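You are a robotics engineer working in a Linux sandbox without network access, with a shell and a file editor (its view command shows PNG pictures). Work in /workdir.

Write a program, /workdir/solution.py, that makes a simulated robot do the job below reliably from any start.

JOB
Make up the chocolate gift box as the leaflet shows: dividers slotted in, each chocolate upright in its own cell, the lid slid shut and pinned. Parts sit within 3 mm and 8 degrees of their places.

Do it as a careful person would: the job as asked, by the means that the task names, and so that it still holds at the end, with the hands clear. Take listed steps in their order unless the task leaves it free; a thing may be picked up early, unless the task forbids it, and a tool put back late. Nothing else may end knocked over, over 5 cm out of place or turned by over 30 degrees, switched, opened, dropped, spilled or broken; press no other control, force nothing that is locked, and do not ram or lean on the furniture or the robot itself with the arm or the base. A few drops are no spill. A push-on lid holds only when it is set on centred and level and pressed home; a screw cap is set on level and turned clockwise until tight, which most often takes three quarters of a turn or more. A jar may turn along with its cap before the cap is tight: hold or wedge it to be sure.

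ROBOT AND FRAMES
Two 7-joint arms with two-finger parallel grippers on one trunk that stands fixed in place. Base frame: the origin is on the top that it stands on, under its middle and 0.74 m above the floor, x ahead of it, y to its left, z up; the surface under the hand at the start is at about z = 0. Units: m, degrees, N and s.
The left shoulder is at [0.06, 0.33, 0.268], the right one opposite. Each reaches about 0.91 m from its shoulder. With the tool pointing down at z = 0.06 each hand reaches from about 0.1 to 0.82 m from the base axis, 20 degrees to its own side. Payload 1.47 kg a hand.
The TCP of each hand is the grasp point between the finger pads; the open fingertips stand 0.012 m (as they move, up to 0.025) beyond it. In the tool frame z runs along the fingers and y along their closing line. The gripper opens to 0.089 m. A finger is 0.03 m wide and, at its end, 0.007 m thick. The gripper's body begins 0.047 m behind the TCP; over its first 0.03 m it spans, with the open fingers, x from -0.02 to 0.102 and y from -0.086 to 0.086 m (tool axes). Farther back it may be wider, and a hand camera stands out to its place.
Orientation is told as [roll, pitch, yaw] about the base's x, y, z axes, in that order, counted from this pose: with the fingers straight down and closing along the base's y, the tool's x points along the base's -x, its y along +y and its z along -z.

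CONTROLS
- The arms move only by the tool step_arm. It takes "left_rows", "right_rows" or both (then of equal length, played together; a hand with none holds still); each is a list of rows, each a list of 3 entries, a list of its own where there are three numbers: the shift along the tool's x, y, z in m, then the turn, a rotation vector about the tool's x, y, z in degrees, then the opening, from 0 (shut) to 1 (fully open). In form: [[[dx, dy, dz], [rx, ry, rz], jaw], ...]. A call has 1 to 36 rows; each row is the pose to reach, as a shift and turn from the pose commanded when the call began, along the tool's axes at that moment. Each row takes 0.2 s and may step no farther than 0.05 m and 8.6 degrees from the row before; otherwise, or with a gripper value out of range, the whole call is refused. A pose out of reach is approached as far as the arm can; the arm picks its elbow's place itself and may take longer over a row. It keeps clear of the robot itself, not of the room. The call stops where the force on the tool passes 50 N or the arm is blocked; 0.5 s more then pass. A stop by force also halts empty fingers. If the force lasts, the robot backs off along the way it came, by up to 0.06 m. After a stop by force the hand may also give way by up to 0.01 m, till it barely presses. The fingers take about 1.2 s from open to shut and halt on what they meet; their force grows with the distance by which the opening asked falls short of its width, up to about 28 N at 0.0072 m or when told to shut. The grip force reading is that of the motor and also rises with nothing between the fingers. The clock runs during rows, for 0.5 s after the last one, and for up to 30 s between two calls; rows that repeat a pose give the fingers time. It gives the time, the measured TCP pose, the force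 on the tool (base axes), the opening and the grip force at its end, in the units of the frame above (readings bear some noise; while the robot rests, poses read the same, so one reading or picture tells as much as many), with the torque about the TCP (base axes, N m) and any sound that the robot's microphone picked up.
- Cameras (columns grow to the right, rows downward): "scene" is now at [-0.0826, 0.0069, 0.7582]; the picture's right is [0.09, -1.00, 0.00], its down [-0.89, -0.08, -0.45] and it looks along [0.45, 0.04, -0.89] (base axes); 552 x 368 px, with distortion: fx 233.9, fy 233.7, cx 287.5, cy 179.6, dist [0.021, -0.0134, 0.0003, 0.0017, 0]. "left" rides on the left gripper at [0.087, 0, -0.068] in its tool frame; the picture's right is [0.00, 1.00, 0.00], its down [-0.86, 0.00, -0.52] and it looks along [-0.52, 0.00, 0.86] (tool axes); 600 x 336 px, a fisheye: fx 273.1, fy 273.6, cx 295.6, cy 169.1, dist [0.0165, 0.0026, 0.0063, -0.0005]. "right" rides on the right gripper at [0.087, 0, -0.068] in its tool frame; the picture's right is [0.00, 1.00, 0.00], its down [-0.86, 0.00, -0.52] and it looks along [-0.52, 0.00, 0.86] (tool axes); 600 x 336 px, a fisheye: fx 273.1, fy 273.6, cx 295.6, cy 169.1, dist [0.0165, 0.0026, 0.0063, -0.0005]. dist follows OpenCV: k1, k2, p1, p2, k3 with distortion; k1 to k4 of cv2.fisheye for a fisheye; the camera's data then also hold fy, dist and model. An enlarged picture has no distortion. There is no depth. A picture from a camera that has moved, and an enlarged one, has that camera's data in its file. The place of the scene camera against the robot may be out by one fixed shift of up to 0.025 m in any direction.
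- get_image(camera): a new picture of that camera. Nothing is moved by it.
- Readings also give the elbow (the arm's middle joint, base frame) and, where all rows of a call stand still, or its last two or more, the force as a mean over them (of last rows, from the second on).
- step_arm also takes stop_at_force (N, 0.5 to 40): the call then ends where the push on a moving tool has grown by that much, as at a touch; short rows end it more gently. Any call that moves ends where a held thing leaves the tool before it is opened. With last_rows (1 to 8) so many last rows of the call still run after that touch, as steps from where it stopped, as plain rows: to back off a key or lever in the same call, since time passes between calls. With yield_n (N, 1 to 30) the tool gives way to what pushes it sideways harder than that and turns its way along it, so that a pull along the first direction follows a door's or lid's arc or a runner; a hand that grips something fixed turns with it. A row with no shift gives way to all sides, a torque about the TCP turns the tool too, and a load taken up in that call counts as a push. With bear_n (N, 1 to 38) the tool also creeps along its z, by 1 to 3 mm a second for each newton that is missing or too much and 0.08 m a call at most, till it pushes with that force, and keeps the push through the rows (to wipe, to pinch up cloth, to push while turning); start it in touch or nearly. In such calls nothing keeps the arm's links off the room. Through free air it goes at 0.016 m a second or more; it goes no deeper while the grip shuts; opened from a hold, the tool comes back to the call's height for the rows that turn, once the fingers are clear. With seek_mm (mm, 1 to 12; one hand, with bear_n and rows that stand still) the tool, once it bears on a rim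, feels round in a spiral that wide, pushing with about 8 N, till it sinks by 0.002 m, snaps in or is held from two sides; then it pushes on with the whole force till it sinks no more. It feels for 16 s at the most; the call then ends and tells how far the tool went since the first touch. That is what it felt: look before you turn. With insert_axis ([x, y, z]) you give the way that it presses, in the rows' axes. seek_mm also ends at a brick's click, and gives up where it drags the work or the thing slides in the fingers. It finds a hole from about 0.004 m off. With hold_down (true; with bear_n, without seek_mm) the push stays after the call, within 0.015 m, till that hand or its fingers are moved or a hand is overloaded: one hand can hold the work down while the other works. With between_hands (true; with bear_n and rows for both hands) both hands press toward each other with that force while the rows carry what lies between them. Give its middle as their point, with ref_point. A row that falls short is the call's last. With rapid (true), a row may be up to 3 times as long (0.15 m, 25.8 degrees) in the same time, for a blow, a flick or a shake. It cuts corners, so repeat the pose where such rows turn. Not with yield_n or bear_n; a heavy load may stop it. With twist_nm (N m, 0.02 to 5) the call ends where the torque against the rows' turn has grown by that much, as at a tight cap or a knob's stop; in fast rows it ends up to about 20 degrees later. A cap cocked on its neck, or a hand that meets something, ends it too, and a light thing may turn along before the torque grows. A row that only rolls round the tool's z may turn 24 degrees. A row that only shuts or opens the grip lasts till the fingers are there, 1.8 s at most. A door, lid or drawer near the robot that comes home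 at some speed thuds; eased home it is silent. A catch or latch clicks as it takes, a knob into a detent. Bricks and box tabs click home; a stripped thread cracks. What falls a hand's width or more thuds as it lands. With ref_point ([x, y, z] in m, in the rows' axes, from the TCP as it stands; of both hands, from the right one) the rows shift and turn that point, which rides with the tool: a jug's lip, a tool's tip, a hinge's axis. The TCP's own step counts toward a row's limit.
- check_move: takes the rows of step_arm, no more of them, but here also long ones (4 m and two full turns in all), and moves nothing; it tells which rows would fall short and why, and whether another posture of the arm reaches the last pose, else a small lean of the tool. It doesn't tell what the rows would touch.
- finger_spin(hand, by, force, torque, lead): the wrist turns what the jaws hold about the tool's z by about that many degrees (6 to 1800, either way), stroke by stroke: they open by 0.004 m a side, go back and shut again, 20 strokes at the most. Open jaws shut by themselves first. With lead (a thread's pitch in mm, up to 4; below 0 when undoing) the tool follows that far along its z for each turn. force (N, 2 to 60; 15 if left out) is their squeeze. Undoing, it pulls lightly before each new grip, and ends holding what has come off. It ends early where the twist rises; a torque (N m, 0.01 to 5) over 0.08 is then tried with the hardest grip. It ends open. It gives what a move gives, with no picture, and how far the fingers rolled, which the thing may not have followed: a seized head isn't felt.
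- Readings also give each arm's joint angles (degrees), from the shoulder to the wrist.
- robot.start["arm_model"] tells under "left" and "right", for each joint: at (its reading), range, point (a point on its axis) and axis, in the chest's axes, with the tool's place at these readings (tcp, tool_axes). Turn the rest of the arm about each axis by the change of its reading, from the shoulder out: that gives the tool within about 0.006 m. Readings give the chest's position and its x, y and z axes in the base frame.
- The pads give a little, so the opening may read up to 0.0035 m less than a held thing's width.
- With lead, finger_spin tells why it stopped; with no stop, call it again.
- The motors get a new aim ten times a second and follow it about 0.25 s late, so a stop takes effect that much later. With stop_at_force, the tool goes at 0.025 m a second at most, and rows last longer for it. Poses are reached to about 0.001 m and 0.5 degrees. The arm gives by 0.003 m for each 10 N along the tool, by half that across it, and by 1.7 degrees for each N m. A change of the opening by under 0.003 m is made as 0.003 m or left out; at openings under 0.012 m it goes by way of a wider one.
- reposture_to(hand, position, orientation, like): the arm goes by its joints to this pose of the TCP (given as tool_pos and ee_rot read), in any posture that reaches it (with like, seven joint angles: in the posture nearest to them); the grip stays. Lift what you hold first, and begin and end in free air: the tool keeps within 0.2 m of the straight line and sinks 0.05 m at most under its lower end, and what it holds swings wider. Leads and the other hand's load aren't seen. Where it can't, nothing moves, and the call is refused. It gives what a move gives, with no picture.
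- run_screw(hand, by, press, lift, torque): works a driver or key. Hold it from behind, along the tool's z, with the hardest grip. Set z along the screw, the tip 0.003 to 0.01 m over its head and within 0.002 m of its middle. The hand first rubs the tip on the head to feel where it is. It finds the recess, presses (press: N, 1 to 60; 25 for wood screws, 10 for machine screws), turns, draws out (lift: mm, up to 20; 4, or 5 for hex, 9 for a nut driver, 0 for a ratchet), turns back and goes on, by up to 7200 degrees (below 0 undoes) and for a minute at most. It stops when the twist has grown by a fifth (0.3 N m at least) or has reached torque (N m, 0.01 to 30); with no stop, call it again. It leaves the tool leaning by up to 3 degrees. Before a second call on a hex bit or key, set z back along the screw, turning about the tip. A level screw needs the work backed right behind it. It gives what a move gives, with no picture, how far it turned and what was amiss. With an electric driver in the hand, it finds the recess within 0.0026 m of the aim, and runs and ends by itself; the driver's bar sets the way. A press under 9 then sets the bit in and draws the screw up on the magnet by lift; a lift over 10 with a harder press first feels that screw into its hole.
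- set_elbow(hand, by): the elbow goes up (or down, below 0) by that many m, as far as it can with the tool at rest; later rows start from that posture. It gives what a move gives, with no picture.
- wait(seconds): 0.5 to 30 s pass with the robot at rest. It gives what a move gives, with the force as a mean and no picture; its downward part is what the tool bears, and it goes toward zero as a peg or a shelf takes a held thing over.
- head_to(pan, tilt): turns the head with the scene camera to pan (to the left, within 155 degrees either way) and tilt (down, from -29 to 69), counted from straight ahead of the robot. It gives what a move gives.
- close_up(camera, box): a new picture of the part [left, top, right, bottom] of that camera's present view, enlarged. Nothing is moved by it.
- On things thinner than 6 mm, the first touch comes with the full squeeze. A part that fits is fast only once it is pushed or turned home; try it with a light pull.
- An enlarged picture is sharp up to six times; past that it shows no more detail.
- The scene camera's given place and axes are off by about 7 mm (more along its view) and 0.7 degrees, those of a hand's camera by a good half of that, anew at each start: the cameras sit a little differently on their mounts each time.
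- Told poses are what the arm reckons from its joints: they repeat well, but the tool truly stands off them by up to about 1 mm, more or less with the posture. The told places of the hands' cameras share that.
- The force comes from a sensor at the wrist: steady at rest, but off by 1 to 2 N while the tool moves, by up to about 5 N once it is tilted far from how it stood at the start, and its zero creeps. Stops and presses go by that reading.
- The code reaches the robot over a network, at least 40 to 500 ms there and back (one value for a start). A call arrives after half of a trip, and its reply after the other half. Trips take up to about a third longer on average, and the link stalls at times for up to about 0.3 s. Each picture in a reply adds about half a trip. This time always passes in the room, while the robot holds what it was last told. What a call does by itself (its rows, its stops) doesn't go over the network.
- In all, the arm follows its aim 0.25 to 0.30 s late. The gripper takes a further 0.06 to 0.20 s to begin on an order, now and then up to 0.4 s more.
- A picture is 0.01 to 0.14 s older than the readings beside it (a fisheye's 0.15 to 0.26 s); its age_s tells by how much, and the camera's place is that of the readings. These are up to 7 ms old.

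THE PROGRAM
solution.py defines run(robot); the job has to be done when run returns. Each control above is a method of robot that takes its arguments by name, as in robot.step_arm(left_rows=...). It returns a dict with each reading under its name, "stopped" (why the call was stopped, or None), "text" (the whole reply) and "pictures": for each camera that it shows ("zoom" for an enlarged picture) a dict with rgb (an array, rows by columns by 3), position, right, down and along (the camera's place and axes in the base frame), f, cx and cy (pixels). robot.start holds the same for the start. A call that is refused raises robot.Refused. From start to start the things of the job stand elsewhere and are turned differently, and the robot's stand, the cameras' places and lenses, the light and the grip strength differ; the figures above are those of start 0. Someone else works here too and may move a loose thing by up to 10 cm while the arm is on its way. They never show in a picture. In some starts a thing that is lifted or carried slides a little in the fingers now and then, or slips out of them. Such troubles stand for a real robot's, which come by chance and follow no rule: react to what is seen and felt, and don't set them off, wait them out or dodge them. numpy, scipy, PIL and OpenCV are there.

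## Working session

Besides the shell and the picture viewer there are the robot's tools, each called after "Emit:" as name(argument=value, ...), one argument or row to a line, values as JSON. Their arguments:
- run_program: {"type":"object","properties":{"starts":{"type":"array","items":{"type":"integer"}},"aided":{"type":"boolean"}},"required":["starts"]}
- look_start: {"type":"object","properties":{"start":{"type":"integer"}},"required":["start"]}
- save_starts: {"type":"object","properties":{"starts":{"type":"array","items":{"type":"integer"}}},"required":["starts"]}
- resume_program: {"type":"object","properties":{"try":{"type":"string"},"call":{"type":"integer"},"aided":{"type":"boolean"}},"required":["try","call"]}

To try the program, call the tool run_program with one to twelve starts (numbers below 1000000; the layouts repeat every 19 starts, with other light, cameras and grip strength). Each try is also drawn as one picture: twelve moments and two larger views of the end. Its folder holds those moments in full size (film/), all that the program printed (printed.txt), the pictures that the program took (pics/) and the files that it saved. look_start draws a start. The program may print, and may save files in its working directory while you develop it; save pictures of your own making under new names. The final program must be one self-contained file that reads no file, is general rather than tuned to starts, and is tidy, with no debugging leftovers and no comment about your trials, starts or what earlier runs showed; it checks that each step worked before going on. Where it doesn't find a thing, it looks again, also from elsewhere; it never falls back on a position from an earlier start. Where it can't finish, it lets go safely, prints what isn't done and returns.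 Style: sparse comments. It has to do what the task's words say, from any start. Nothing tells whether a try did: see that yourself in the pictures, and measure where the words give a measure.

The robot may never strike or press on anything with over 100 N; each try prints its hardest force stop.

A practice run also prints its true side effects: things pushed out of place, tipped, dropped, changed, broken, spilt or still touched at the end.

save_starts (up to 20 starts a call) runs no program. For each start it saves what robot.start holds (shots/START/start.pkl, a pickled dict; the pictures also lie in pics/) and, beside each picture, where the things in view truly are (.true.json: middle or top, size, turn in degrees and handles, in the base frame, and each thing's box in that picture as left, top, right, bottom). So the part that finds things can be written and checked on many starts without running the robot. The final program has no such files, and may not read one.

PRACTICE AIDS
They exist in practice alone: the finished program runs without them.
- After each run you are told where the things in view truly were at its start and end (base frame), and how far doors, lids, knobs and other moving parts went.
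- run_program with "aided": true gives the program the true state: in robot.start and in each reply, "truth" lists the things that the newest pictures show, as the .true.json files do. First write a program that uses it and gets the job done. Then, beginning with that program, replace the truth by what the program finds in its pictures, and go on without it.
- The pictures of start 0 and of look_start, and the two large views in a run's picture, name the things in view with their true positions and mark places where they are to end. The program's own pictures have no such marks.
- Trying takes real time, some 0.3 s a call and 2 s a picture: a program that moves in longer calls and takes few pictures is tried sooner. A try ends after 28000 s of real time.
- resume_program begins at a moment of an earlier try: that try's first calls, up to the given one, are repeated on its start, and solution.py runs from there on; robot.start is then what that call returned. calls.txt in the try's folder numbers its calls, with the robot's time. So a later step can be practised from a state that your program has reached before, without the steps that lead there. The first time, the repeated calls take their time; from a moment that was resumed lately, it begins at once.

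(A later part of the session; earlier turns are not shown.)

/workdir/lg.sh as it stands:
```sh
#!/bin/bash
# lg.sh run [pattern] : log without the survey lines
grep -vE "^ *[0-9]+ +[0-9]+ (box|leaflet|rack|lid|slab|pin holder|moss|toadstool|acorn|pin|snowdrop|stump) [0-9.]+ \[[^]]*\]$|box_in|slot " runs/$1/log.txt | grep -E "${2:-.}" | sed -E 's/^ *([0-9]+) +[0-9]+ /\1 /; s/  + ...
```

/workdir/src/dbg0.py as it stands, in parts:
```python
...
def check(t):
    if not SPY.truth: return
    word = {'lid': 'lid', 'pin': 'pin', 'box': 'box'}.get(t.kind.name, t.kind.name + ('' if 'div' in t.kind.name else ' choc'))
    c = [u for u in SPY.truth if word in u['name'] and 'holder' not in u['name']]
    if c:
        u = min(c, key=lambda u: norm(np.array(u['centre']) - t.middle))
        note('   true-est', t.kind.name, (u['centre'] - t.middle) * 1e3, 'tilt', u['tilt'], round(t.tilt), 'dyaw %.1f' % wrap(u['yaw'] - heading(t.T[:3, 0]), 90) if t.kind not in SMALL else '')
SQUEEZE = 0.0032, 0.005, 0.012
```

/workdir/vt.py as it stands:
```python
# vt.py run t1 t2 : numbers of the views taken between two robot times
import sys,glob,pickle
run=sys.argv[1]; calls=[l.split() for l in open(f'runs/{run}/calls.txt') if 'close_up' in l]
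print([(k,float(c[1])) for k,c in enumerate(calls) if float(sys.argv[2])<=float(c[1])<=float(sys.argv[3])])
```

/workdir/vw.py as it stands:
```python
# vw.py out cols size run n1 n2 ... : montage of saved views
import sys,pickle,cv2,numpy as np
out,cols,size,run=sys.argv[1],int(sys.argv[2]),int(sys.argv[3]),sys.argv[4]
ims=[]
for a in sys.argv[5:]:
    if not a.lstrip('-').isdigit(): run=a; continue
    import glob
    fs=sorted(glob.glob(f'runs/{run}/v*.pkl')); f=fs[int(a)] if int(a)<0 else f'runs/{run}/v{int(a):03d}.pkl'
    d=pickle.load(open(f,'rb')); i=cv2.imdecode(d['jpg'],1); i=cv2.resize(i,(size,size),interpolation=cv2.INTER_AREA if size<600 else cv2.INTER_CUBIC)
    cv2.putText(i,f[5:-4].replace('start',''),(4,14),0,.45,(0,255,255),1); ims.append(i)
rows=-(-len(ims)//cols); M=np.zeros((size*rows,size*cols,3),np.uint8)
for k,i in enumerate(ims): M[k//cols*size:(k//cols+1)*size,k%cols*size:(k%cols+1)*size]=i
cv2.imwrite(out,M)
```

Emit:
run_program(
  starts=[1,2,3,7,8,9,10,15,23,28],
  aided=true,
)

```text
start 1: the program ran to its end; ended at 998 s after 602 calls; force stops 0; side effects: none; picture: runs/017_start1/film.png
truly, at the start (base frame, m): wooden chocolate box middle [0.331, -0.038, 0.023], turned -93.0 degrees; long divider middle [0.35, -0.486, 0.019], turned -58.0 degrees; long divider middle [0.386, -0.463, 0.019], turned -58.0 degrees; short divider middle [0.421, -0.441, 0.019], turned -58.0 degrees; short divider middle [0.457, -0.418, 0.019], turned -58.0 degrees; moss chocolate middle [0.275, 0.324, 0.013], turned 101.0 degrees; toadstool chocolate middle [0.308, 0.391, 0.014], turned 125.0 degrees; stump chocolate middle [0.363, 0.409, 0.012], turned -64.0 degrees; snowdrop chocolate middle [0.475, 0.126, 0.014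], turned -70.0 degrees; acorn chocolate middle [0.459, 0.034, 0.015], turned -160.0 degrees; moss chocolate middle [0.197, 0.209, 0.025], turned 172.0 degrees; toadstool chocolate middle [0.206, -0.042, 0.014], turned -178.0 degrees; stump chocolate middle [0.325, 0.1, 0.024], turned -149.0 degrees; snowdrop chocolate middle [0.148, 0.108, 0.011], turned 63.0 degrees; sliding lid middle [0.251, -0.25, 0.009], turned -82.0 degrees; toadstool lock pin middle [0.452, 0.184, 0.006], turned -147.0 degrees
truly, at the end (base frame, m): wooden chocolate box middle [0.331, -0.036, 0.023], turned -93.0 degrees; long divider middle [0.353, -0.037, 0.015], turned 87.0 degrees; long divider middle [0.309, -0.035, 0.015], turned -93.0 degrees; short divider middle [0.329, -0.06, 0.015], turned -3.0 degrees; short divider middle [0.332, -0.013, 0.015], turned -3.0 degrees; moss chocolate middle [0.329, -0.084, 0.018], turned 84.0 degrees; toadstool chocolate middle [0.378, 0.009, 0.019], turned 160.0 degrees; stump chocolate middle [0.376, -0.038, 0.017], turned -138.0 degrees; snowdrop chocolate middle [0.373, -0.085, 0.019], turned 123.0 degrees; acorn chocolate middle [0.333, -0.038, 0.02], turned -143.0 degrees; moss chocolate middle [0.289, 0.013, 0.018], turned 141.0 degrees; toadstool chocolate middle [0.287, -0.034, 0.019], turned -132.0 degrees; stump chocolate middle [0.286, -0.08, 0.017], turned -67.0 degrees; snowdrop chocolate middle [0.333, 0.011, 0.019], turned -107.0 degrees; sliding lid middle [0.331, -0.038, 0.046], turned -93.0 degrees; toadstool lock pin middle [0.327, -0.11, 0.051], turned -104.0 degrees

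start 2: the program ran to its end; ended at 1073 s after 653 calls; force stops 0; side effects: none; picture: runs/017_start2/film.png
truly, at the start (base frame, m): wooden chocolate box middle [0.289, -0.095, 0.023], turned -93.0 degrees; long divider middle [0.308, -0.494, 0.019], turned -96.0 degrees; long divider middle [0.35, -0.498, 0.019], turned -96.0 degrees; short divider middle [0.392, -0.503, 0.019], turned -96.0 degrees; short divider middle [0.434, -0.508, 0.019], turned -96.0 degrees; moss chocolate middle [0.203, 0.31, 0.013], turned -79.0 degrees; toadstool chocolate middle [0.204, 0.149, 0.026], turned -77.0 degrees; stump chocolate middle [0.191, 0.057, 0.012], turned 1.0 degrees; snowdrop chocolate middle [0.424, -0.112, 0.014], turned -131.0 degrees; acorn chocolate middle [0.296, 0.042, 0.018], turned 146.0 degrees; moss chocolate middle [0.33, 0.336, 0.013], turned 77.0 degrees; toadstool chocolate middle [0.293, 0.217, 0.026], turned -110.0 degrees; stump chocolate middle [0.383, 0.233, 0.013], turned 97.0 degrees; snowdrop chocolate middle [0.415, 0.082, 0.011], turned 99.0 degrees; sliding lid middle [0.322, -0.292, 0.009], turned -96.0 degrees; toadstool lock pin middle [0.469, 0.207, 0.006], turned 124.0 degrees
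truly, at the end (base frame, m): wooden chocolate box middle [0.29, -0.094, 0.023], turned -94.0 degrees; long divider middle [0.312, -0.095, 0.015], turned -94.0 degrees; long divider middle [0.268, -0.092, 0.015], turned -94.0 degrees; short divider middle [0.288, -0.117, 0.015], turned -4.0 degrees; short divider middle [0.291, -0.07, 0.015], turned -4.0 degrees; moss chocolate middle [0.287, -0.14, 0.018], turned -144.0 degrees; toadstool chocolate middle [0.337, -0.047, 0.019], turned 14.0 degrees; stump chocolate middle [0.334, -0.096, 0.017], turned -23.0 degrees; snowdrop chocolate middle [0.293, -0.047, 0.019], turned -179.0 degrees; acorn chocolate middle [0.288, -0.091, 0.02], turned 92.0 degrees; moss chocolate middle [0.249, -0.044, 0.018], turned -122.0 degrees; toadstool chocolate middle [0.247, -0.091, 0.019], turned -67.0 degrees; stump chocolate middle [0.243, -0.137, 0.017], turned -4.0 degrees; snowdrop chocolate middle [0.334, -0.141, 0.019], turned -1.0 degrees; sliding lid middle [0.29, -0.096, 0.046], turned -94.0 degrees; toadstool lock pin middle [0.285, -0.167, 0.051], turned -179.0 degrees

start 3: the program ran to its end; ended at 1169 s after 648 calls; force stops 0; side effects: none; picture: runs/017_start3/film.png
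truly, at the start (base frame, m): wooden chocolate box middle [0.348, 0.058, 0.023], turned -93.0 degrees; long divider middle [0.334, -0.328, 0.019], turned -84.0 degrees; long divider middle [0.376, -0.324, 0.019], turned -84.0 degrees; short divider middle [0.417, -0.319, 0.019], turned -84.0 degrees; short divider middle [0.459, -0.315, 0.019], turned -84.0 degrees; moss chocolate middle [0.459, 0.245, 0.013], turned 46.0 degrees; toadstool chocolate middle [0.326, 0.334, 0.026], turned -143.0 degrees; stump chocolate middle [0.303, 0.213, 0.024], turned 161.0 degrees; snowdrop chocolate middle [0.456, 0.178, 0.014], turned -13.0 degrees; acorn chocolate middle [0.461, 0.084, 0.015], turned 84.0 degrees; moss chocolate middle [0.145, 0.262, 0.013], turned -113.0 degrees; toadstool chocolate middle [0.266, 0.432, 0.014], turned -133.0 degrees; stump chocolate middle [0.232, 0.386, 0.012], turned -179.0 degrees; snowdrop chocolate middle [0.225, 0.129, 0.014], turned 134.0 degrees; sliding lid middle [0.293, -0.131, 0.009], turned -84.0 degrees; toadstool lock pin middle [0.461, 0.309, 0.007], turned -9.0 degrees
truly, at the end (base frame, m): wooden chocolate box middle [0.349, 0.059, 0.023], turned -93.0 degrees; long divider middle [0.371, 0.059, 0.015], turned -92.0 degrees; long divider middle [0.327, 0.06, 0.015], turned -93.0 degrees; short divider middle [0.348, 0.036, 0.015], turned -3.0 degrees; short divider middle [0.35, 0.083, 0.015], turned -3.0 degrees; moss chocolate middle [0.308, 0.108, 0.018], turned 32.0 degrees; toadstool chocolate middle [0.306, 0.061, 0.019], turned -124.0 degrees; stump chocolate middle [0.393, 0.057, 0.017], turned -154.0 degrees; snowdrop chocolate middle [0.391, 0.01, 0.019], turned 122.0 degrees; acorn chocolate middle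 [0.349, 0.059, 0.02], turned 100.0 degrees; moss chocolate middle [0.347, 0.013, 0.018], turned -168.0 degrees; toadstool chocolate middle [0.395, 0.104, 0.019], turned -128.0 degrees; stump chocolate middle [0.303, 0.014, 0.017], turned 92.0 degrees; snowdrop chocolate middle [0.35, 0.107, 0.019], turned 109.0 degrees; sliding lid middle [0.349, 0.057, 0.046], turned -92.0 degrees; toadstool lock pin middle [0.346, -0.015, 0.051], turned -101.0 degrees

start 7: the program ran to its end; ended at 921 s after 569 calls; force stops 0; side effects: none; picture: runs/017_start7/film.png
truly, at the start (base frame, m): wooden chocolate box middle [0.368, -0.041, 0.023], turned -91.0 degrees; long divider middle [0.313, -0.453, 0.019], turned -79.0 degrees; long divider middle [0.354, -0.445, 0.019], turned -79.0 degrees; short divider middle [0.395, -0.437, 0.019], turned -79.0 degrees; short divider middle [0.437, -0.429, 0.019], turned -79.0 degrees; moss chocolate middle [0.24, 0.119, 0.013], turned 167.0 degrees; toadstool chocolate middle [0.463, 0.243, 0.014], turned -46.0 degrees; stump chocolate middle [0.199, 0.276, 0.012], turned 124.0 degrees; snowdrop chocolate middle [0.425, 0.292, 0.014], turned -7.0 degrees; acorn chocolate middle [0.218, 0.025, 0.015], turned 149.0 degrees; moss chocolate middle [0.445, 0.346, 0.013], turned -162.0 degrees; toadstool chocolate middle [0.384, 0.397, 0.014], turned 41.0 degrees; stump chocolate middle [0.253, 0.361, 0.012], turned -110.0 degrees; snowdrop chocolate middle [0.47, 0.075, 0.014], turned 155.0 degrees; sliding lid middle [0.394, -0.241, 0.009], turned -68.0 degrees; toadstool lock pin middle [0.357, 0.3, 0.006], turned 76.0 degrees
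truly, at the end (base frame, m): wooden chocolate box middle [0.368, -0.038, 0.023], turned -92.0 degrees; long divider middle [0.39, -0.039, 0.015], turned -92.0 degrees; long divider middle [0.346, -0.037, 0.015], turned -92.0 degrees; short divider middle [0.367, -0.061, 0.015], turned -2.0 degrees; short divider middle [0.369, -0.015, 0.015], turned -2.0 degrees; moss chocolate middle [0.325, 0.011, 0.018], turned -37.0 degrees; toadstool chocolate middle [0.325, -0.036, 0.019], turned -59.0 degrees; stump chocolate middle [0.322, -0.083, 0.017], turned 62.0 degrees; snowdrop chocolate middle [0.411, -0.085, 0.019], turned 68.0 degrees; acorn chocolate middle [0.368, -0.037, 0.02], turned 111.0 degrees; moss chocolate middle [0.367, -0.084, 0.018], turned 180.0 degrees; toadstool chocolate middle [0.414, 0.008, 0.019], turned -110.0 degrees; stump chocolate middle [0.411, -0.039, 0.017], turned 95.0 degrees; snowdrop chocolate middle [0.37, 0.008, 0.019], turned -161.0 degrees; sliding lid middle [0.368, -0.04, 0.046], turned -92.0 degrees; toadstool lock pin middle [0.357, 0.3, 0.006], turned 76.0 degrees

start 8: the program ran to its end; ended at 191 s after 110 calls; force stops 0; side effects: bb divider is still touched; picture: runs/017_start8/film.png
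truly, at the start (base frame, m): wooden chocolate box middle [0.373, -0.045, 0.023], turned -90.0 degrees; long divider middle [0.186, -0.418, 0.019], turned -76.0 degrees; long divider middle [0.226, -0.408, 0.019], turned -76.0 degrees; short divider middle [0.267, -0.398, 0.019], turned -76.0 degrees; short divider middle [0.308, -0.387, 0.019], turned -76.0 degrees; moss chocolate middle [0.309, 0.131, 0.025], turned -132.0 degrees; toadstool chocolate middle [0.476, 0.168, 0.014], turned 121.0 degrees; stump chocolate middle [0.357, 0.402, 0.012], turned -97.0 degrees; snowdrop chocolate middle [0.474, 0.083, 0.014], turned -68.0 degrees; acorn chocolate middle [0.205, -0.063, 0.015], turned -93.0 degrees; moss chocolate middle [0.322, 0.219, 0.025], turned 179.0 degrees; toadstool chocolate middle [0.279, 0.35, 0.014], turned -63.0 degrees; stump chocolate middle [0.468, 0.296, 0.012], turned -15.0 degrees; snowdrop chocolate middle [0.238, 0.25, 0.014], turned -20.0 degrees; sliding lid middle [0.335, -0.225, 0.009], turned -90.0 degrees; toadstool lock pin middle [0.4, 0.374, 0.03], turned -16.0 degrees
truly, at the end (base frame, m): wooden chocolate box middle [0.373, -0.045, 0.023], turned -90.0 degrees; long divider middle [0.186, -0.418, 0.019], turned -76.0 degrees; long divider middle [0.226, -0.408, 0.019], turned -76.0 degrees; short divider middle [0.267, -0.398, 0.019], turned -76.0 degrees; short divider middle [0.395, -0.063, 0.047], turned -90.0 degrees; moss chocolate middle [0.309, 0.131, 0.025], turned -132.0 degrees; toadstool chocolate middle [0.476, 0.168, 0.014], turned 121.0 degrees; stump chocolate middle [0.357, 0.402, 0.012], turned -97.0 degrees; snowdrop chocolate middle [0.474, 0.083, 0.014], turned -68.0 degrees; acorn chocolate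 middle [0.205, -0.063, 0.015], turned -93.0 degrees; moss chocolate middle [0.322, 0.219, 0.025], turned 179.0 degrees; toadstool chocolate middle [0.279, 0.35, 0.014], turned -63.0 degrees; stump chocolate middle [0.468, 0.296, 0.012], turned -15.0 degrees; snowdrop chocolate middle [0.238, 0.25, 0.014], turned -20.0 degrees; sliding lid middle [0.335, -0.225, 0.009], turned -90.0 degrees; toadstool lock pin middle [0.4, 0.374, 0.03], turned -16.0 degrees

start 9: the program ran to its end; ended at 900 s after 572 calls; force stops 0; side effects: none; picture: runs/017_start9/film.png
truly, at the start (base frame, m): wooden chocolate box middle [0.348, -0.026, 0.023], turned -90.0 degrees; long divider middle [0.337, -0.401, 0.019], turned -116.0 degrees; long divider middle [0.374, -0.42, 0.019], turned -116.0 degrees; short divider middle [0.412, -0.438, 0.019], turned -116.0 degrees; short divider middle [0.45, -0.456, 0.019], turned -116.0 degrees; moss chocolate middle [0.455, 0.181, 0.015], turned 31.0 degrees; toadstool chocolate middle [0.324, 0.421, 0.014], turned -104.0 degrees; stump chocolate middle [0.237, -0.075, 0.012], turned -138.0 degrees; snowdrop chocolate middle [0.461, -0.064, 0.014], turned 101.0 degrees; acorn chocolate middle [0.214, 0.278, 0.015], turned -27.0 degrees; moss chocolate middle [0.331, 0.094, 0.025], turned 115.0 degrees; toadstool chocolate middle [0.412, 0.344, 0.014], turned -83.0 degrees; stump chocolate middle [0.461, -0.137, 0.012], turned -59.0 degrees; snowdrop chocolate middle [0.204, -0.011, 0.014], turned 75.0 degrees; sliding lid middle [0.298, -0.222, 0.009], turned 24.0 degrees; toadstool lock pin middle [0.163, 0.231, 0.006], turned -173.0 degrees
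truly, at the end (base frame, m): wooden chocolate box middle [0.348, -0.024, 0.023], turned -90.0 degrees; long divider middle [0.37, -0.024, 0.015], turned -91.0 degrees; long divider middle [0.326, -0.024, 0.015], turned -91.0 degrees; short divider middle [0.348, -0.048, 0.015], turned 0.0 degrees; short divider middle [0.349, -0.001, 0.015], turned 180.0 degrees; moss chocolate middle [0.349, -0.072, 0.018], turned 112.0 degrees; toadstool chocolate middle [0.393, 0.023, 0.019], turned -78.0 degrees; stump chocolate middle [0.304, -0.07, 0.017], turned 139.0 degrees; snowdrop chocolate middle [0.349, 0.024, 0.019], turned 159.0 degrees; acorn chocolate middle [0.348, -0.024, 0.02], turned -140.0 degrees; moss chocolate middle [0.305, 0.023, 0.018], turned 59.0 degrees; toadstool chocolate middle [0.304, -0.024, 0.019], turned 175.0 degrees; stump chocolate middle [0.393, -0.025, 0.017], turned -82.0 degrees; snowdrop chocolate middle [0.391, -0.071, 0.019], turned 145.0 degrees; sliding lid middle [0.348, -0.026, 0.046], turned -90.0 degrees; toadstool lock pin middle [0.163, 0.231, 0.006], turned -173.0 degrees

start 10: the program ran to its end; ended at 359 s after 206 calls; force stops 0; side effects: bb divider is still touched; picture: runs/017_start10/film.png
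truly, at the start (base frame, m): wooden chocolate box middle [0.348, -0.026, 0.023], turned -90.0 degrees; long divider middle [0.343, -0.468, 0.019], turned -61.0 degrees; long divider middle [0.379, -0.448, 0.019], turned -61.0 degrees; short divider middle [0.416, -0.428, 0.019], turned -61.0 degrees; short divider middle [0.453, -0.407, 0.019], turned -61.0 degrees; moss chocolate middle [0.46, 0.122, 0.013], turned 139.0 degrees; toadstool chocolate middle [0.422, 0.327, 0.014], turned 117.0 degrees; stump chocolate middle [0.453, -0.025, 0.012], turned 4.0 degrees; snowdrop chocolate middle [0.488, 0.23, 0.014], turned -77.0 degrees; acorn chocolate middle [0.285, 0.383, 0.015], turned -127.0 degrees; moss chocolate middle [0.466, 0.027, 0.013], turned -29.0 degrees; toadstool chocolate middle [0.405, 0.068, 0.013], turned -175.0 degrees; stump chocolate middle [0.357, 0.267, 0.024], turned -54.0 degrees; snowdrop chocolate middle [0.221, 0.266, 0.014], turned -78.0 degrees; sliding lid middle [0.397, -0.244, 0.009], turned -87.0 degrees; toadstool lock pin middle [0.211, -0.033, 0.006], turned -145.0 degrees
truly, at the end (base frame, m): wooden chocolate box middle [0.345, -0.026, 0.023], turned -89.0 degrees; long divider middle [0.323, -0.026, 0.015], turned -89.0 degrees; long divider middle [0.379, -0.448, 0.019], turned -61.0 degrees; short divider middle [0.345, -0.003, 0.024], turned 0.0 degrees; short divider middle [0.368, -0.029, 0.015], turned -90.0 degrees; moss chocolate middle [0.46, 0.122, 0.013], turned 139.0 degrees; toadstool chocolate middle [0.422, 0.327, 0.014], turned 117.0 degrees; stump chocolate middle [0.453, -0.025, 0.012], turned 4.0 degrees; snowdrop chocolate middle [0.488, 0.23, 0.014], turned -77.0 degrees; acorn chocolate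 middle [0.285, 0.383, 0.015], turned -127.0 degrees; moss chocolate middle [0.466, 0.027, 0.013], turned -29.0 degrees; toadstool chocolate middle [0.405, 0.069, 0.013], turned -176.0 degrees; stump chocolate middle [0.357, 0.267, 0.024], turned -54.0 degrees; snowdrop chocolate middle [0.221, 0.266, 0.014], turned -78.0 degrees; sliding lid middle [0.397, -0.244, 0.009], turned -87.0 degrees; toadstool lock pin middle [0.211, -0.033, 0.006], turned -145.0 degrees

start 15: the program ran to its end; ended at 128 s after 64 calls; force stops 0; side effects: none; picture: runs/017_start15/film.png
truly, at the start (base frame, m): wooden chocolate box middle [0.344, -0.032, 0.023], turned -83.0 degrees; long divider middle [0.259, -0.417, 0.019], turned -93.0 degrees; long divider middle [0.3, -0.419, 0.019], turned -93.0 degrees; short divider middle [0.342, -0.421, 0.019], turned -93.0 degrees; short divider middle [0.384, -0.423, 0.019], turned -93.0 degrees; moss chocolate middle [0.36, 0.244, 0.025], turned -72.0 degrees; toadstool chocolate middle [0.398, 0.4, 0.014], turned 151.0 degrees; stump chocolate middle [0.2, 0.1, 0.012], turned 8.0 degrees; snowdrop chocolate middle [0.344, 0.409, 0.014], turned 40.0 degrees; acorn chocolate middle [0.225, -0.082, 0.015], turned 92.0 degrees; moss chocolate middle [0.203, 0.284, 0.013], turned 157.0 degrees; toadstool chocolate middle [0.473, 0.055, 0.014], turned 9.0 degrees; stump chocolate middle [0.416, 0.149, 0.017], turned 138.0 degrees; snowdrop chocolate middle [0.19, 0.028, 0.014], turned -157.0 degrees; sliding lid middle [0.392, -0.223, 0.009], turned -94.0 degrees; toadstool lock pin middle [0.554, 0.317, 0.006], turned -4.0 degrees
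truly, at the end (base frame, m): wooden chocolate box middle [0.344, -0.032, 0.023], turned -83.0 degrees; long divider middle [0.259, -0.417, 0.019], turned -93.0 degrees; long divider middle [0.3, -0.419, 0.019], turned -93.0 degrees; short divider middle [0.342, -0.421, 0.019], turned -93.0 degrees; short divider middle [0.384, -0.423, 0.019], turned -93.0 degrees; moss chocolate middle [0.36, 0.244, 0.025], turned -72.0 degrees; toadstool chocolate middle [0.398, 0.4, 0.014], turned 151.0 degrees; stump chocolate middle [0.2, 0.1, 0.012], turned 8.0 degrees; snowdrop chocolate middle [0.344, 0.409, 0.014], turned 40.0 degrees; acorn chocolate middle [0.225, -0.082, 0.015], turned 92.0 degrees; moss chocolate middle [0.203, 0.284, 0.013], turned 157.0 degrees; toadstool chocolate middle [0.473, 0.055, 0.014], turned 9.0 degrees; stump chocolate middle [0.416, 0.149, 0.017], turned 138.0 degrees; snowdrop chocolate middle [0.19, 0.028, 0.014], turned -157.0 degrees; sliding lid middle [0.392, -0.223, 0.009], turned -94.0 degrees; toadstool lock pin middle [0.554, 0.317, 0.006], turned -4.0 degrees

start 23: the program ran to its end; ended at 256 s after 138 calls; force stops 0; side effects: bb divider is still touched; picture: runs/017_start23/film.png
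truly, at the start (base frame, m): wooden chocolate box middle [0.185, -0.104, 0.023], turned -88.0 degrees; long divider middle [0.116, -0.513, 0.019], turned -103.0 degrees; long divider middle [0.157, -0.522, 0.019], turned -103.0 degrees; short divider middle [0.198, -0.532, 0.019], turned -103.0 degrees; short divider middle [0.239, -0.541, 0.019], turned -103.0 degrees; moss chocolate middle [0.257, 0.198, 0.013], turned 136.0 degrees; toadstool chocolate middle [0.06, -0.08, 0.014], turned -132.0 degrees; stump chocolate middle [0.305, -0.023, 0.012], turned -11.0 degrees; snowdrop chocolate middle [0.32, 0.05, 0.011], turned -46.0 degrees; acorn chocolate middle [0.077, 0.046, 0.013], turned -85.0 degrees; moss chocolate middle [0.206, 0.153, 0.025], turned 111.0 degrees; toadstool chocolate middle [0.082, 0.095, 0.013], turned -83.0 degrees; stump chocolate middle [0.116, 0.237, 0.012], turned 151.0 degrees; snowdrop chocolate middle [0.068, -0.204, 0.014], turned 30.0 degrees; sliding lid middle [0.228, -0.306, 0.009], turned -89.0 degrees; toadstool lock pin middle [0.016, 0.189, 0.006], turned -143.0 degrees
truly, at the end (base frame, m): wooden chocolate box middle [0.185, -0.108, 0.023], turned -88.0 degrees; long divider middle [0.208, -0.106, 0.015], turned -88.0 degrees; long divider middle [0.164, -0.108, 0.016], turned 92.0 degrees; short divider middle [0.199, -0.532, 0.019], turned -102.0 degrees; short divider middle [0.24, -0.541, 0.019], turned -102.0 degrees; moss chocolate middle [0.257, 0.198, 0.013], turned 136.0 degrees; toadstool chocolate middle [0.06, -0.08, 0.014], turned -132.0 degrees; stump chocolate middle [0.305, -0.023, 0.012], turned -11.0 degrees; snowdrop chocolate middle [0.32, 0.05, 0.011], turned -46.0 degrees; acorn chocolate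 middle [0.077, 0.046, 0.013], turned -85.0 degrees; moss chocolate middle [0.206, 0.153, 0.025], turned 111.0 degrees; toadstool chocolate middle [0.082, 0.095, 0.013], turned -83.0 degrees; stump chocolate middle [0.116, 0.237, 0.012], turned 151.0 degrees; snowdrop chocolate middle [0.068, -0.204, 0.014], turned 30.0 degrees; sliding lid middle [0.228, -0.306, 0.009], turned -89.0 degrees; toadstool lock pin middle [0.016, 0.189, 0.006], turned -143.0 degrees

start 28: the program ran to its end; ended at 1307 s after 636 calls; force stops 0; side effects: none; picture: runs/017_start28/film.png
truly, at the start (base frame, m): wooden chocolate box middle [0.348, -0.026, 0.023], turned -90.0 degrees; long divider middle [0.336, -0.401, 0.019], turned -116.0 degrees; long divider middle [0.374, -0.42, 0.019], turned -116.0 degrees; short divider middle [0.412, -0.438, 0.019], turned -116.0 degrees; short divider middle [0.45, -0.456, 0.019], turned -116.0 degrees; moss chocolate middle [0.455, 0.181, 0.015], turned 31.0 degrees; toadstool chocolate middle [0.324, 0.421, 0.014], turned -104.0 degrees; stump chocolate middle [0.237, -0.075, 0.012], turned -138.0 degrees; snowdrop chocolate middle [0.461, -0.064, 0.014], turned 101.0 degrees; acorn chocolate middle [0.214, 0.278, 0.015], turned -27.0 degrees; moss chocolate middle [0.331, 0.094, 0.025], turned 115.0 degrees; toadstool chocolate middle [0.412, 0.344, 0.014], turned -83.0 degrees; stump chocolate middle [0.461, -0.137, 0.012], turned -59.0 degrees; snowdrop chocolate middle [0.204, -0.011, 0.014], turned 75.0 degrees; sliding lid middle [0.298, -0.222, 0.009], turned 24.0 degrees; toadstool lock pin middle [0.163, 0.231, 0.006], turned -173.0 degrees
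truly, at the end (base frame, m): wooden chocolate box middle [0.349, -0.025, 0.023], turned -90.0 degrees; long divider middle [0.371, -0.025, 0.015], turned -90.0 degrees; long divider middle [0.327, -0.025, 0.015], turned -90.0 degrees; short divider middle [0.349, -0.048, 0.015], turned 0.0 degrees; short divider middle [0.349, -0.002, 0.015], turned 0.0 degrees; moss chocolate middle [0.349, -0.072, 0.018], turned 117.0 degrees; toadstool chocolate middle [0.306, -0.025, 0.019], turned -153.0 degrees; stump chocolate middle [0.304, -0.07, 0.017], turned 138.0 degrees; snowdrop chocolate middle [0.349, 0.022, 0.019], turned 31.0 degrees; acorn chocolate middle [0.227, 0.131, 0.015], turned -64.0 degrees; moss chocolate middle [0.305, 0.021, 0.018], turned 149.0 degrees; toadstool chocolate middle [0.392, 0.021, 0.019], turned 145.0 degrees; stump chocolate middle [0.393, -0.025, 0.017], turned -99.0 degrees; snowdrop chocolate middle [0.392, -0.073, 0.019], turned 143.0 degrees; sliding lid middle [0.349, -0.027, 0.046], turned -90.0 degrees; toadstool lock pin middle [0.163, 0.231, 0.006], turned -173.0 degrees
```

```bash
cd /workdir
for s in 1 2 3 7 8 9 10 15 23 28; do echo "== $s"; ./lg.sh 017_start$s 'SETB|CRASH|GAVE|Error|REFUS' 110 | uniq -f1 | head -8; done; grep -h "slot " runs/017_start{8,10}/log.txt | head -12; ./lg.sh 017_start15 cal
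```

```text
== 1
424 REFUSED reposture_to it found no way there; nothing moved left [0.43 0.27 0.08] [ 40.66 16.1 0.55 142.49 -
463 SETBACK the snowdrop slipped out of the fingers
== 2
676 SETBACK the acorn slipped out of the fingers
713 SETBACK no acorn is to be seen
839 REFUSED reposture_to it found no way there; nothing moved left [0.43 0.3 0.08] [ -16.23 26.36 -0.29 117.69
== 3
565 REFUSED reposture_to it found no way there; nothing moved left [0.15 0.26 0.08] [ 19.26 -36.37 -0.11 174.8
565 REFUSED reposture_to it found no way there; nothing moved left [0.15 0.26 0.08] [ 19.09 -36.52 -0.12 174.4
565 REFUSED reposture_to it found no way there; nothing moved left [0.15 0.26 0.08] [ 40.36 -39.54 -26.58 174.
565 REFUSED reposture_to it found no way there; nothing moved left [0.15 0.26 0.08] [ 40.4 -39.72 -26.57 174.5
565 REFUSED reposture_to it found no way there; nothing moved left [0.15 0.26 0.08] [ 18.87 -34.98 -0.14 173.9
565 REFUSED reposture_to it found no way there; nothing moved left [0.15 0.26 0.08] [ 26.85 -33.8 -0.1 173.29 
565 REFUSED reposture_to it found no way there; nothing moved left [0.15 0.26 0.08] [ 17.58 -26.81 -0.35 170.2
565 REFUSED reposture_to it found no way there; nothing moved left [0.15 0.26 0.08] [ 17.75 -28.21 -0.33 170.7
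== 7
574 SETBACK the acorn slipped out of the fingers
896 SETBACK neither hand can get at the pin
921 GAVE UP the box is nowhere to be seen
== 8
191 SETBACK the long divider does not go into its slots
191 GAVE UP holding
== 9
772 SETBACK the lid slipped out of the fingers
878 SETBACK neither hand can get at the pin
900 GAVE UP the box is nowhere to be seen
== 10
203 SETBACK the long divider slipped out of the fingers
359 SETBACK the short divider does not go into its slots
359 GAVE UP holding
== 15
128 GAVE UP the right camera's pictures of the box disagree
== 23
255 SETBACK the long divider does not go into its slots
255 GAVE UP holding
== 28
422 SETBACK the toadstool is not where it should be
826 SETBACK the acorn slipped out of the fingers
901 SETBACK the pictures of the acorn disagree
965 SETBACK the acorn slipped out of the fingers
1272 SETBACK neither hand can get at the pin
1306 GAVE UP the box is nowhere to be seen
 124  148 slot -0.063 147.5
 133  151 slot -0.063 144.0
 190  199 slot -0.063 95.0
 190  199 slot 0.063 143.5
 243  245 slot -0.063 96.5
 243  245 slot 0.063 144.0
 292  281 slot -0.063 97.5
 292  281 slot 0.063 85.5
 292  281 slot -0.021 134.5
82 cal left [ 2.34 -0.03 0.96 -0.14 0.3 -0.26] [ 0. 0.01 -0.11 0.03 0.1 -0.03 0.09] [345.04 -31.09 -82.69] worst 1.9
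128 cal right [-9.23 -8.27 2.72 -1.31 -0.66 0.64] [ 0. 0.09 0.38 -1.21 2.79 0.83 0.21] [332.5 -17.3 -85.43] worst 29.1
```

```bash
cd /workdir && cat > st.py <<'EOF'
# st.py runprefix : statistics of chocolate placing
import sys,glob,re,numpy as np
np.set_printoptions(precision=2,suppress=True,linewidth=160)
num=lambda s:np.array(re.findall(r'-?\d+\.?\d*',s),float)
R=[]
for f in sorted(glob.glob(f'runs/{sys.argv[1]}_*/log.txt')):
    L=[l[10:].strip() for l in open(f)]; g=None
    for i,l in enumerate(L):
        if l.startswith('grasp'): g=num(l); kind=l.split()[1]
        if l.startswith('miss'): te=num(L[i-1].split('[')[1]) if 'true' in L[i-1] else np.zeros(5); ih=[num(x) for x in L[i-3:i] if x.startswith('refit '+kind)][-1]
        if l.startswith('left'):
            rel=num(l); c=[x for x in L[i:] if x.startswith('CHECK '+kind)]
            nxt=[x for x in L[i:i+40] if x.startswith(('CHECK','STEP'))]; nxt=nxt[:[x[:4] for x in nxt+['STEP']].index('STEP')]
            if nxt: R.append((f[5:-8],kind,g[2],rel[1:4],num(nxt[-1]),te[:3],ih))
for key,name in ((lambda r:r[1],'kind'),(lambda r:int(np.digitize(r[2],[8,16])),'force')):
    for k in sorted(set(map(key,R))):
        S=[r for r in R if key(r)==k]; e=np.array([np.hypot(*r[4][:2]) for r in S]); d=np.array([np.hypot(*(r[4][:2]-r[3][:2])) for r in S])
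        print(k,len(S),'final mean/max %.2f %.2f'%(e.mean(),e.max()),'vs release %.2f %.2f'%(d.mean(),d.max()),'share min %.2f'%min(r[4][6] for r in S),'inhand share min %.2f'%min(r[6][6] for r in S),'inhand mean',np.mean([r[6][:3] for r in S],0),'true-est',np.mean([r[5] for r in S],0), 'F %.1f'%min(r[2] for r in S))
for r in R:
    if np.hypot(*r[4][:2])>1.8 or abs(r[5]).max()>2: print(r[0],r[1],r[2],'rel',r[3],'check',r[4][[0,1,6]],'true-est',r[5],'inhand',r[6][[0,1,2,3,4,6]])
EOF
python3 st.py 017; for s in 1 2 3; do ./lg.sh 017_start$s 'pin|press' 100 | tail -13; done
```

```text
acorn 4 final mean/max 1.41 2.99 vs release 1.30 2.58 share min 0.74 inhand share min 0.89 inhand mean [0.03 0.21 0.37] true-est [ 0.58  0.24 -0.55] F 5.7
moss 12 final mean/max 0.67 1.67 vs release 0.44 0.86 share min 0.87 inhand share min 0.97 inhand mean [ 0.03  0.1  -0.27] true-est [ 0.48 -0.02  0.1 ] F 7.7
snowdrop 12 final mean/max 0.76 2.10 vs release 0.72 2.12 share min 0.30 inhand share min 0.58 inhand mean [ 0.08 -0.06 -0.21] true-est [ 0.19 -0.14 -0.18] F 9.8
stump 12 final mean/max 0.64 1.53 vs release 0.59 1.38 share min 0.52 inhand share min 0.77 inhand mean [-0.17  0.11 -0.35] true-est [0.42 0.09 0.42] F 3.7
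toadstool 12 final mean/max 0.91 2.28 vs release 0.73 2.46 share min 0.74 inhand share min 0.87 inhand mean [-0.17  0.04 -0.2 ] true-est [0.6  0.21 0.67] F 2.6
0 19 final mean/max 0.79 2.99 vs release 0.65 2.58 share min 0.52 inhand share min 0.77 inhand mean [-0.12  0.11 -0.16] true-est [0.55 0.16 0.31] F 2.6
1 14 final mean/max 0.75 1.57 vs release 0.66 2.11 share min 0.53 inhand share min 0.60 inhand mean [-0.12  0.06 -0.19] true-est [ 0.22 -0.06  0.13] F 8.0
2 19 final mean/max 0.83 2.10 vs release 0.71 2.12 share min 0.30 inhand share min 0.58 inhand mean [ 0.08  0.01 -0.28] true-est [0.47 0.02 0.12] F 16.0
017_start1 acorn 7.3 rel [-0.02  0.63 11.31] check [2.04 2.18 0.84] true-est [ 0.65  0.46 -0.33] inhand [-0.2   0.49  0.2  -0.17 -0.06  0.95]
017_start2 toadstool 7.9 rel [ 0.2   0.12 11.76] check [-2.25  0.34  0.88] true-est [0.61 0.75 1.03] inhand [-0.09  0.35 -0.   -0.27  0.01  0.95]
017_start2 snowdrop 19.6 rel [-0.06 -0.19 10.61] check [-1.94  0.8   0.3 ] true-est [ 1.02 -0.55 -1.48] inhand [ 0.82  0.67 -0.56  0.09  0.43  0.58]
945 inspect pin [443.33 197.71 9.9 ] tilt 78 share 0.96 lead 0.88
953 approach pin left 0.0 -20.0 -10.0 5.0 cost 1.0
953 refit pin [ 0.6 -0.17 0.03 -0.34 0.1 0. ] 0.94
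953 true-est pin [ 0.21 0.45 -0.29] tilt 78 78 
959 grasp pin 0.0179 0.0177 15.5 [ 0.6 0. -1.1]
966 refit pin [ 1.7 -0.04 -0.17 0.38 1.6 -0. ] 0.94
966 true-est pin [ 1.73 -0.42 1.21] tilt 0 2 
970 pin left 0.0 [ 0.3 0.5 -1.2]
978 true-est pin [ 1.8 -0.72 0.34] tilt 1 0 
982 press 3 0.2 [0.3 0.4 0.2]
983 press 10 0.2 [0.2 0.7 0.1]
985 press 20 -10.0 [-1.3 3.7 15. ]
986 true-est pin [0.8 0.28 0.34] tilt 0 0 
1019 inspect pin [481.76 216.42 10.08] tilt 78 share 0.93 lead 0.80
1026 approach pin left 0.0 -30.0 -10.0 5.0 cost 1.3
1026 refit pin [ 1.39 -0.09 -0.7 -0.01 -0.02 0. ] 1.0
1026 true-est pin [ 1.16 0.59 -0.6 ] tilt 78 78 
1033 grasp pin 0.0179 0.0175 21.1 [-0.4 0.7 0.3]
1041 refit pin [1.32 0.77 0.78 0.1 0.85 0. ] 0.92
1041 true-est pin [ 1.24 -0.98 0.07] tilt 0 1 
1044 pin left 0.0 [ 0.1 -0.1 0.7]
1053 true-est pin [1.12 0.43 0.25] tilt 0 0 
1057 press 3 -0.0 [-0.3 0.3 0.6]
1059 press 10 -0.0 [-0.1 0.1 1.3]
1060 press 20 -10.0 [-2.7 4.4 16.3]
1062 true-est pin [1.12 0.43 0.25] tilt 0 0 
1106 inspect pin [458.19 291.5 10.22] tilt 78 share 0.99 lead 0.73
1116 approach pin left 0.0 -15.0 -10.0 5.0 cost 0.8
1116 refit pin [ 0.36 0.07 -1.02 0.14 0.12 -0. ] 0.96
1116 true-est pin [-0.17 0.24 0.46] tilt 78 78 
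1123 grasp pin 0.0179 0.0181 12.8 [0.1 0.4 0.5]
1132 refit pin [ 1.49 0.12 0.24 -0.07 0.42 0. ] 0.87
1132 true-est pin [1.42 0.55 0.91] tilt 1 1 
1136 pin left 0.0 [0.1 0.3 0.2]
1145 true-est pin [ 1.39 -0.07 0.59] tilt 0 0 
1150 press 3 0.1 [0.1 0.5 0.8]
1151 press 10 0.0 [-0.2 0.7 1. ]
1154 press 20 0.1 [0. 0.2 1.3]
1155 true-est pin [ 1.39 -0.07 0.59] tilt 0 0 
```

```bash
cd /workdir && for s in 1 2 7 9 10 28; do echo "== $s"; ./lg.sh 017_start$s 'approach|grasp|stop |SETB|inspect' 130 | grep -B3 -A2 slipped; done; ./lg.sh 017_start23 'rel|STEP|refit long|true-est' 100 | tail -22
```

```text
== 1
454 approach snowdrop left 170.0 0.0 -10.5 0.0 cost 6.5
460 grasp snowdrop 0.0281 0.0269 24.3 [0.7 0.3 1.4]
463 stop reposture_to 266 stopped (left hand): the held thing left the tool
463 SETBACK the snowdrop slipped out of the fingers
518 inspect snowdrop [474.42 125.75 12.21] tilt 0 share 0.93 lead 0.68
523 approach snowdrop left 120.0 0.0 -10.5 0.0 cost 6.5
== 2
661 approach acorn left 180.0 0.0 0.0 0.0 cost 0.0
667 grasp acorn 0.0288 0.0283 7.0 [ 0.2 -0.5 0.4]
676 stop step_arm 407 stopped in row 11 (left hand): the held thing left the tool
676 SETBACK the acorn slipped out of the fingers
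713 SETBACK no acorn is to be seen
744 SETBACK no acorn is to be seen
== 7
566 approach acorn left 220.0 0.0 0.0 0.0 cost 0.0
572 grasp acorn 0.029 0.0284 7.4 [ 1.1 -0.4 0.2]
574 stop reposture_to 346 stopped (left hand): the held thing left the tool
574 SETBACK the acorn slipped out of the fingers
614 inspect acorn [223.49 18.63 12.26] tilt 1 share 0.94 lead 0.55
621 approach acorn left 210.0 0.0 0.0 0.0 cost 0.0
== 9
765 approach lid right 270.0 0.0 0.0 0.0 cost 0.0
771 grasp lid 0.0111 0.0115 27.4 [-0.2 0.6 -0.1]
772 stop step_arm 490 stopped in row 4 (right hand): the held thing left the tool
772 SETBACK the lid slipped out of the fingers
819 approach lid right 90.0 0.0 0.0 0.0 cost 0.0
825 grasp lid 0.0111 0.0115 27.9 [-0.1 0.8 -0.1]
== 10
196 approach long divider right 0.0 0.0 0.0 0.0 cost 0.0
202 grasp long divider 0.003 0.0027 25.0 [-0.3 0.3 0. ]
203 stop step_arm 112 stopped in row 4 (right hand): the held thing left the tool
203 SETBACK the long divider slipped out of the fingers
250 approach long divider right 0.0 0.0 0.0 0.0 cost 0.0
256 grasp long divider 0.003 0.0027 24.9 [-0.5 0.3 0. ]
== 28
809 inspect acorn [220. 9.78 12.64] tilt 1 share 0.91 lead 0.52
816 approach acorn left 140.0 0.0 0.0 0.0 cost 0.0
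824 grasp acorn 0.029 0.0271 3.7 [-0.4 0.6 3.4]
826 SETBACK the acorn slipped out of the fingers
889 inspect acorn [237.9 -76.91 11.61] tilt 113 share 0.67 lead 0.08
895 inspect acorn [236.86 -75.62 12.51] tilt 113 share 0.68 lead 0.05
--
956 approach acorn left 40.0 0.0 0.0 0.0 cost 0.0
964 grasp acorn 0.029 0.0277 5.6 [-0.9 0.7 4.9]
965 stop step_arm 464 stopped in row 3 (left hand): the held thing left the tool
965 SETBACK the acorn slipped out of the fingers
1020 inspect moss [330.58 93.06 24.32] tilt 5 share 0.99 lead 0.33
1027 approach moss left 100.0 0.0 -10.5 0.0 cost 6.5
216 rel [-0.77 -0.24 38.38 -0.19 0.03 -0.13]
222 refit long divider [ 0.16 -0.22 0.14 -0.02 -0.04 0.12] 0.72
222 true-est long divider [ 0.04 -4.43 -7.36] tilt 1 0 dyaw -0.5
222 rel [-0.26 -0.36 38.1 -0.03 -0.09 0.13]
226 refit long divider [-0.78 0.05 0.61 -0.03 0.28 0.12] 0.77
226 true-est long divider [-0.18 -5.31 -7.87] tilt 1 0 dyaw -0.6
226 rel [-1.07 0.81 38.9 -0.09 0.19 0.24]
232 refit long divider [ 4.41 0.05 -0.36 -0.01 0.01 -0.1 ] 0.78
232 true-est long divider [-0.03 -0.35 -7.2 ] tilt 1 0 dyaw -0.2
232 rel [ 3.58 0.48 37.97 -0.11 0.28 -0.16]
235 refit long divider [ 0.08 0.15 -0.67 0.01 -0.07 -0.12] 0.78
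235 true-est long divider [ 0.4 -0.32 -6.92] tilt 1 0 dyaw 0.4
235 rel [-0.3 0.12 36.74 -0.15 0.02 0.24]
246 refit long divider [-0.28 0.03 0.17 -0. 0.17 0.04] 0.84
246 true-est long divider [-0.51 -0.99 -6.4 ] tilt 1 0 dyaw 0.4
246 rel [-1.44 -0.12 7.13 -0.13 0.34 0.17]
249 refit long divider [-2.06 -0.16 -0.39 0. 0.05 -0. ] 0.84
249 true-est long divider [ 0.46 -2.9 -5.7 ] tilt 1 0 dyaw -0.2
249 rel [-3.54 0.04 7.62 0.03 -0.19 -0.3 ]
255 refit long divider [-0.45 -0.05 -0.74 -0. 0.08 -0.03] 0.82
255 true-est long divider [ 0.49 -3.49 -5.35] tilt 1 0 dyaw -0.3
255 rel [-4.35 0.21 6.31 0.06 -0.02 0.05]
```

```bash
cd /workdir && ./lg.sh 017_start23 'STEP|approach|grasp|true-est|refit long' 100 | head -19; ./lg.sh 017_start28 . 120 | awk '($1>=770 && $1<=826) || ($1>=940 && $1<=965)' | grep -v "refit box"; ./lg.sh 017_start2 . 120 | awk '($1>=661 && $1<=676)'; grep box_in runs/017_start15/log.txt
```

```text
120 STEP long divider [ 0. 22.]
137 approach long divider right 0.0 -10.0 0.0 -2.0 cost 5.3
137 refit long divider [-0.7 -0.34 0.02 -0.02 -0. 0.03] 0.97
143 grasp long divider 0.003 0.0029 24.7 [-0.3 -0.4 0.7]
150 refit long divider [ 0.15 -0.3 0.23 -0.02 -0.18 0.12] 0.93
150 true-est long divider [ 0.11 0.84 -0.22] tilt 1 0 dyaw -0.3
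152 refit long divider [-0.25 0.05 0.27 -0.01 0.16 0.03] 0.94
152 true-est long divider [-0.03 -0.01 -0.15] tilt 0 0 dyaw -0.3
161 refit long divider [ 2.29 -0.15 0.28 0. 0.12 0.07] 0.94
161 true-est long divider [-0.55 -1.73 -0.45] tilt 0 0 dyaw -0.3
176 true-est long divider [0.59 0.97 0.27] tilt 0 0 dyaw -0.3
176 STEP long divider [ 0. -22.]
188 approach long divider right 0.0 0.0 0.0 0.0 cost 0.0
188 refit long divider [-0.02 0.59 0.01 0.03 -0. -0.03] 0.96
195 grasp long divider 0.003 0.0029 24.8 [-0.6 -0.3 0.9]
200 refit long divider [-3.11 0.02 -0.02 -0. -0.12 0.1 ] 0.76
200 true-est long divider [ 0.83 -2.66 -5.12] tilt 0 0 dyaw -0.1
202 refit long divider [-0.38 0.2 0.42 -0.02 -0.06 0.03] 0.71
202 true-est long divider [ 0.4 -3.34 -6.22] tilt 1 0 dyaw -0.2
776 approach acorn left 165.0 -15.0 0.0 4.0 cost -0.4
776 refit acorn [-0.13 0.48 -0.6 0.15 -0.14 0. ] 0.96
776 true-est acorn [-0.01 0.33 -0.06] tilt 0 0 
784 grasp acorn 0.029 0.0284 6.1 [0. 0. 0.7]
795 stop step_arm 382 stopped in row 10 (left hand): touch
795 set down [219.49 10.08 12.75] tilt 0 drop 0.7
809 inspect acorn [220. 9.78 12.64] tilt 1 share 0.91 lead 0.52
816 approach acorn left 140.0 0.0 0.0 0.0 cost 0.0
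816 refit acorn [ 0.65 -0.59 0.64 -0.2 -0.06 -0. ] 0.97
816 true-est acorn [ 0.65 0.57 -0.14] tilt 0 0 
824 grasp acorn 0.029 0.0271 3.7 [-0.4 0.6 3.4]
826 SETBACK the acorn slipped out of the fingers
948 inspect acorn [225.89 130.54 12.29] tilt 2 share 0.91 lead 0.44
956 approach acorn left 40.0 0.0 0.0 0.0 cost 0.0
956 refit acorn [-0.37 0.16 1.08 -0.13 0.09 -0. ] 0.94
956 true-est acorn [-0.03 -0.14 0.21] tilt 0 0 
964 grasp acorn 0.029 0.0277 5.6 [-0.9 0.7 4.9]
965 stop step_arm 464 stopped in row 3 (left hand): the held thing left the tool
965 SETBACK the acorn slipped out of the fingers
661 approach acorn left 180.0 0.0 0.0 0.0 cost 0.0
661 refit acorn [ 0.08 0.18 0.32 0.05 -0.1 0. ] 1.0
661 true-est acorn [ 1.01 -0.34 0.04] tilt 25 23 
667 grasp acorn 0.0288 0.0283 7.0 [ 0.2 -0.5 0.4]
672 refit acorn [ 0.82 -0.21 0.25 -0.13 0.13 -0. ] 0.95
672 refit box [ 0.18 -0.01 0.14 -0.04 -0. -0.01] 0.89
672 true-est acorn [ 0.2 0.24 -0.56] tilt 2 0 
672 miss [-0.49 0.69 -0. ] clear [21.16]
676 stop step_arm 407 stopped in row 11 (left hand): the held thing left the tool
676 SETBACK the acorn slipped out of the fingers
  49   62 box_in 0.95 [0.65, 0.28, 0.79, 0.21]
  57   70 box_in 0.95 [0.63, 0.25, 0.79, 0.27]
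  64   78 box_in 0.96 [0.65, 0.25, 0.79, 0.27]
  92  103 box_in 0.89 [0.3, 0.27, 0.32, 0.24]
  99  111 box_in 0.89 [0.3, 0.29, 0.33, 0.28]
 109  119 box_in 0.89 [0.29, 0.28, 0.34, 0.29]
```

```bash
cd /workdir
python3 vt.py 017_start15 90 93; python3 vt.py 017_start8 122 126;  python3 vt.py 017_start10 242 244; python3 vt.py 017_start23 199 203
```

```text
[(14, 92.5)]
[(20, 124.4)]
[(36, 243.2)]
[(29, 200.6), (30, 202.5)]
```

```bash
cd /workdir && python3 vw.py tmp/a.png 4 350 017_start15 14 017_start8 20 017_start10 36 017_start23 30
```

```text
(no output)
```

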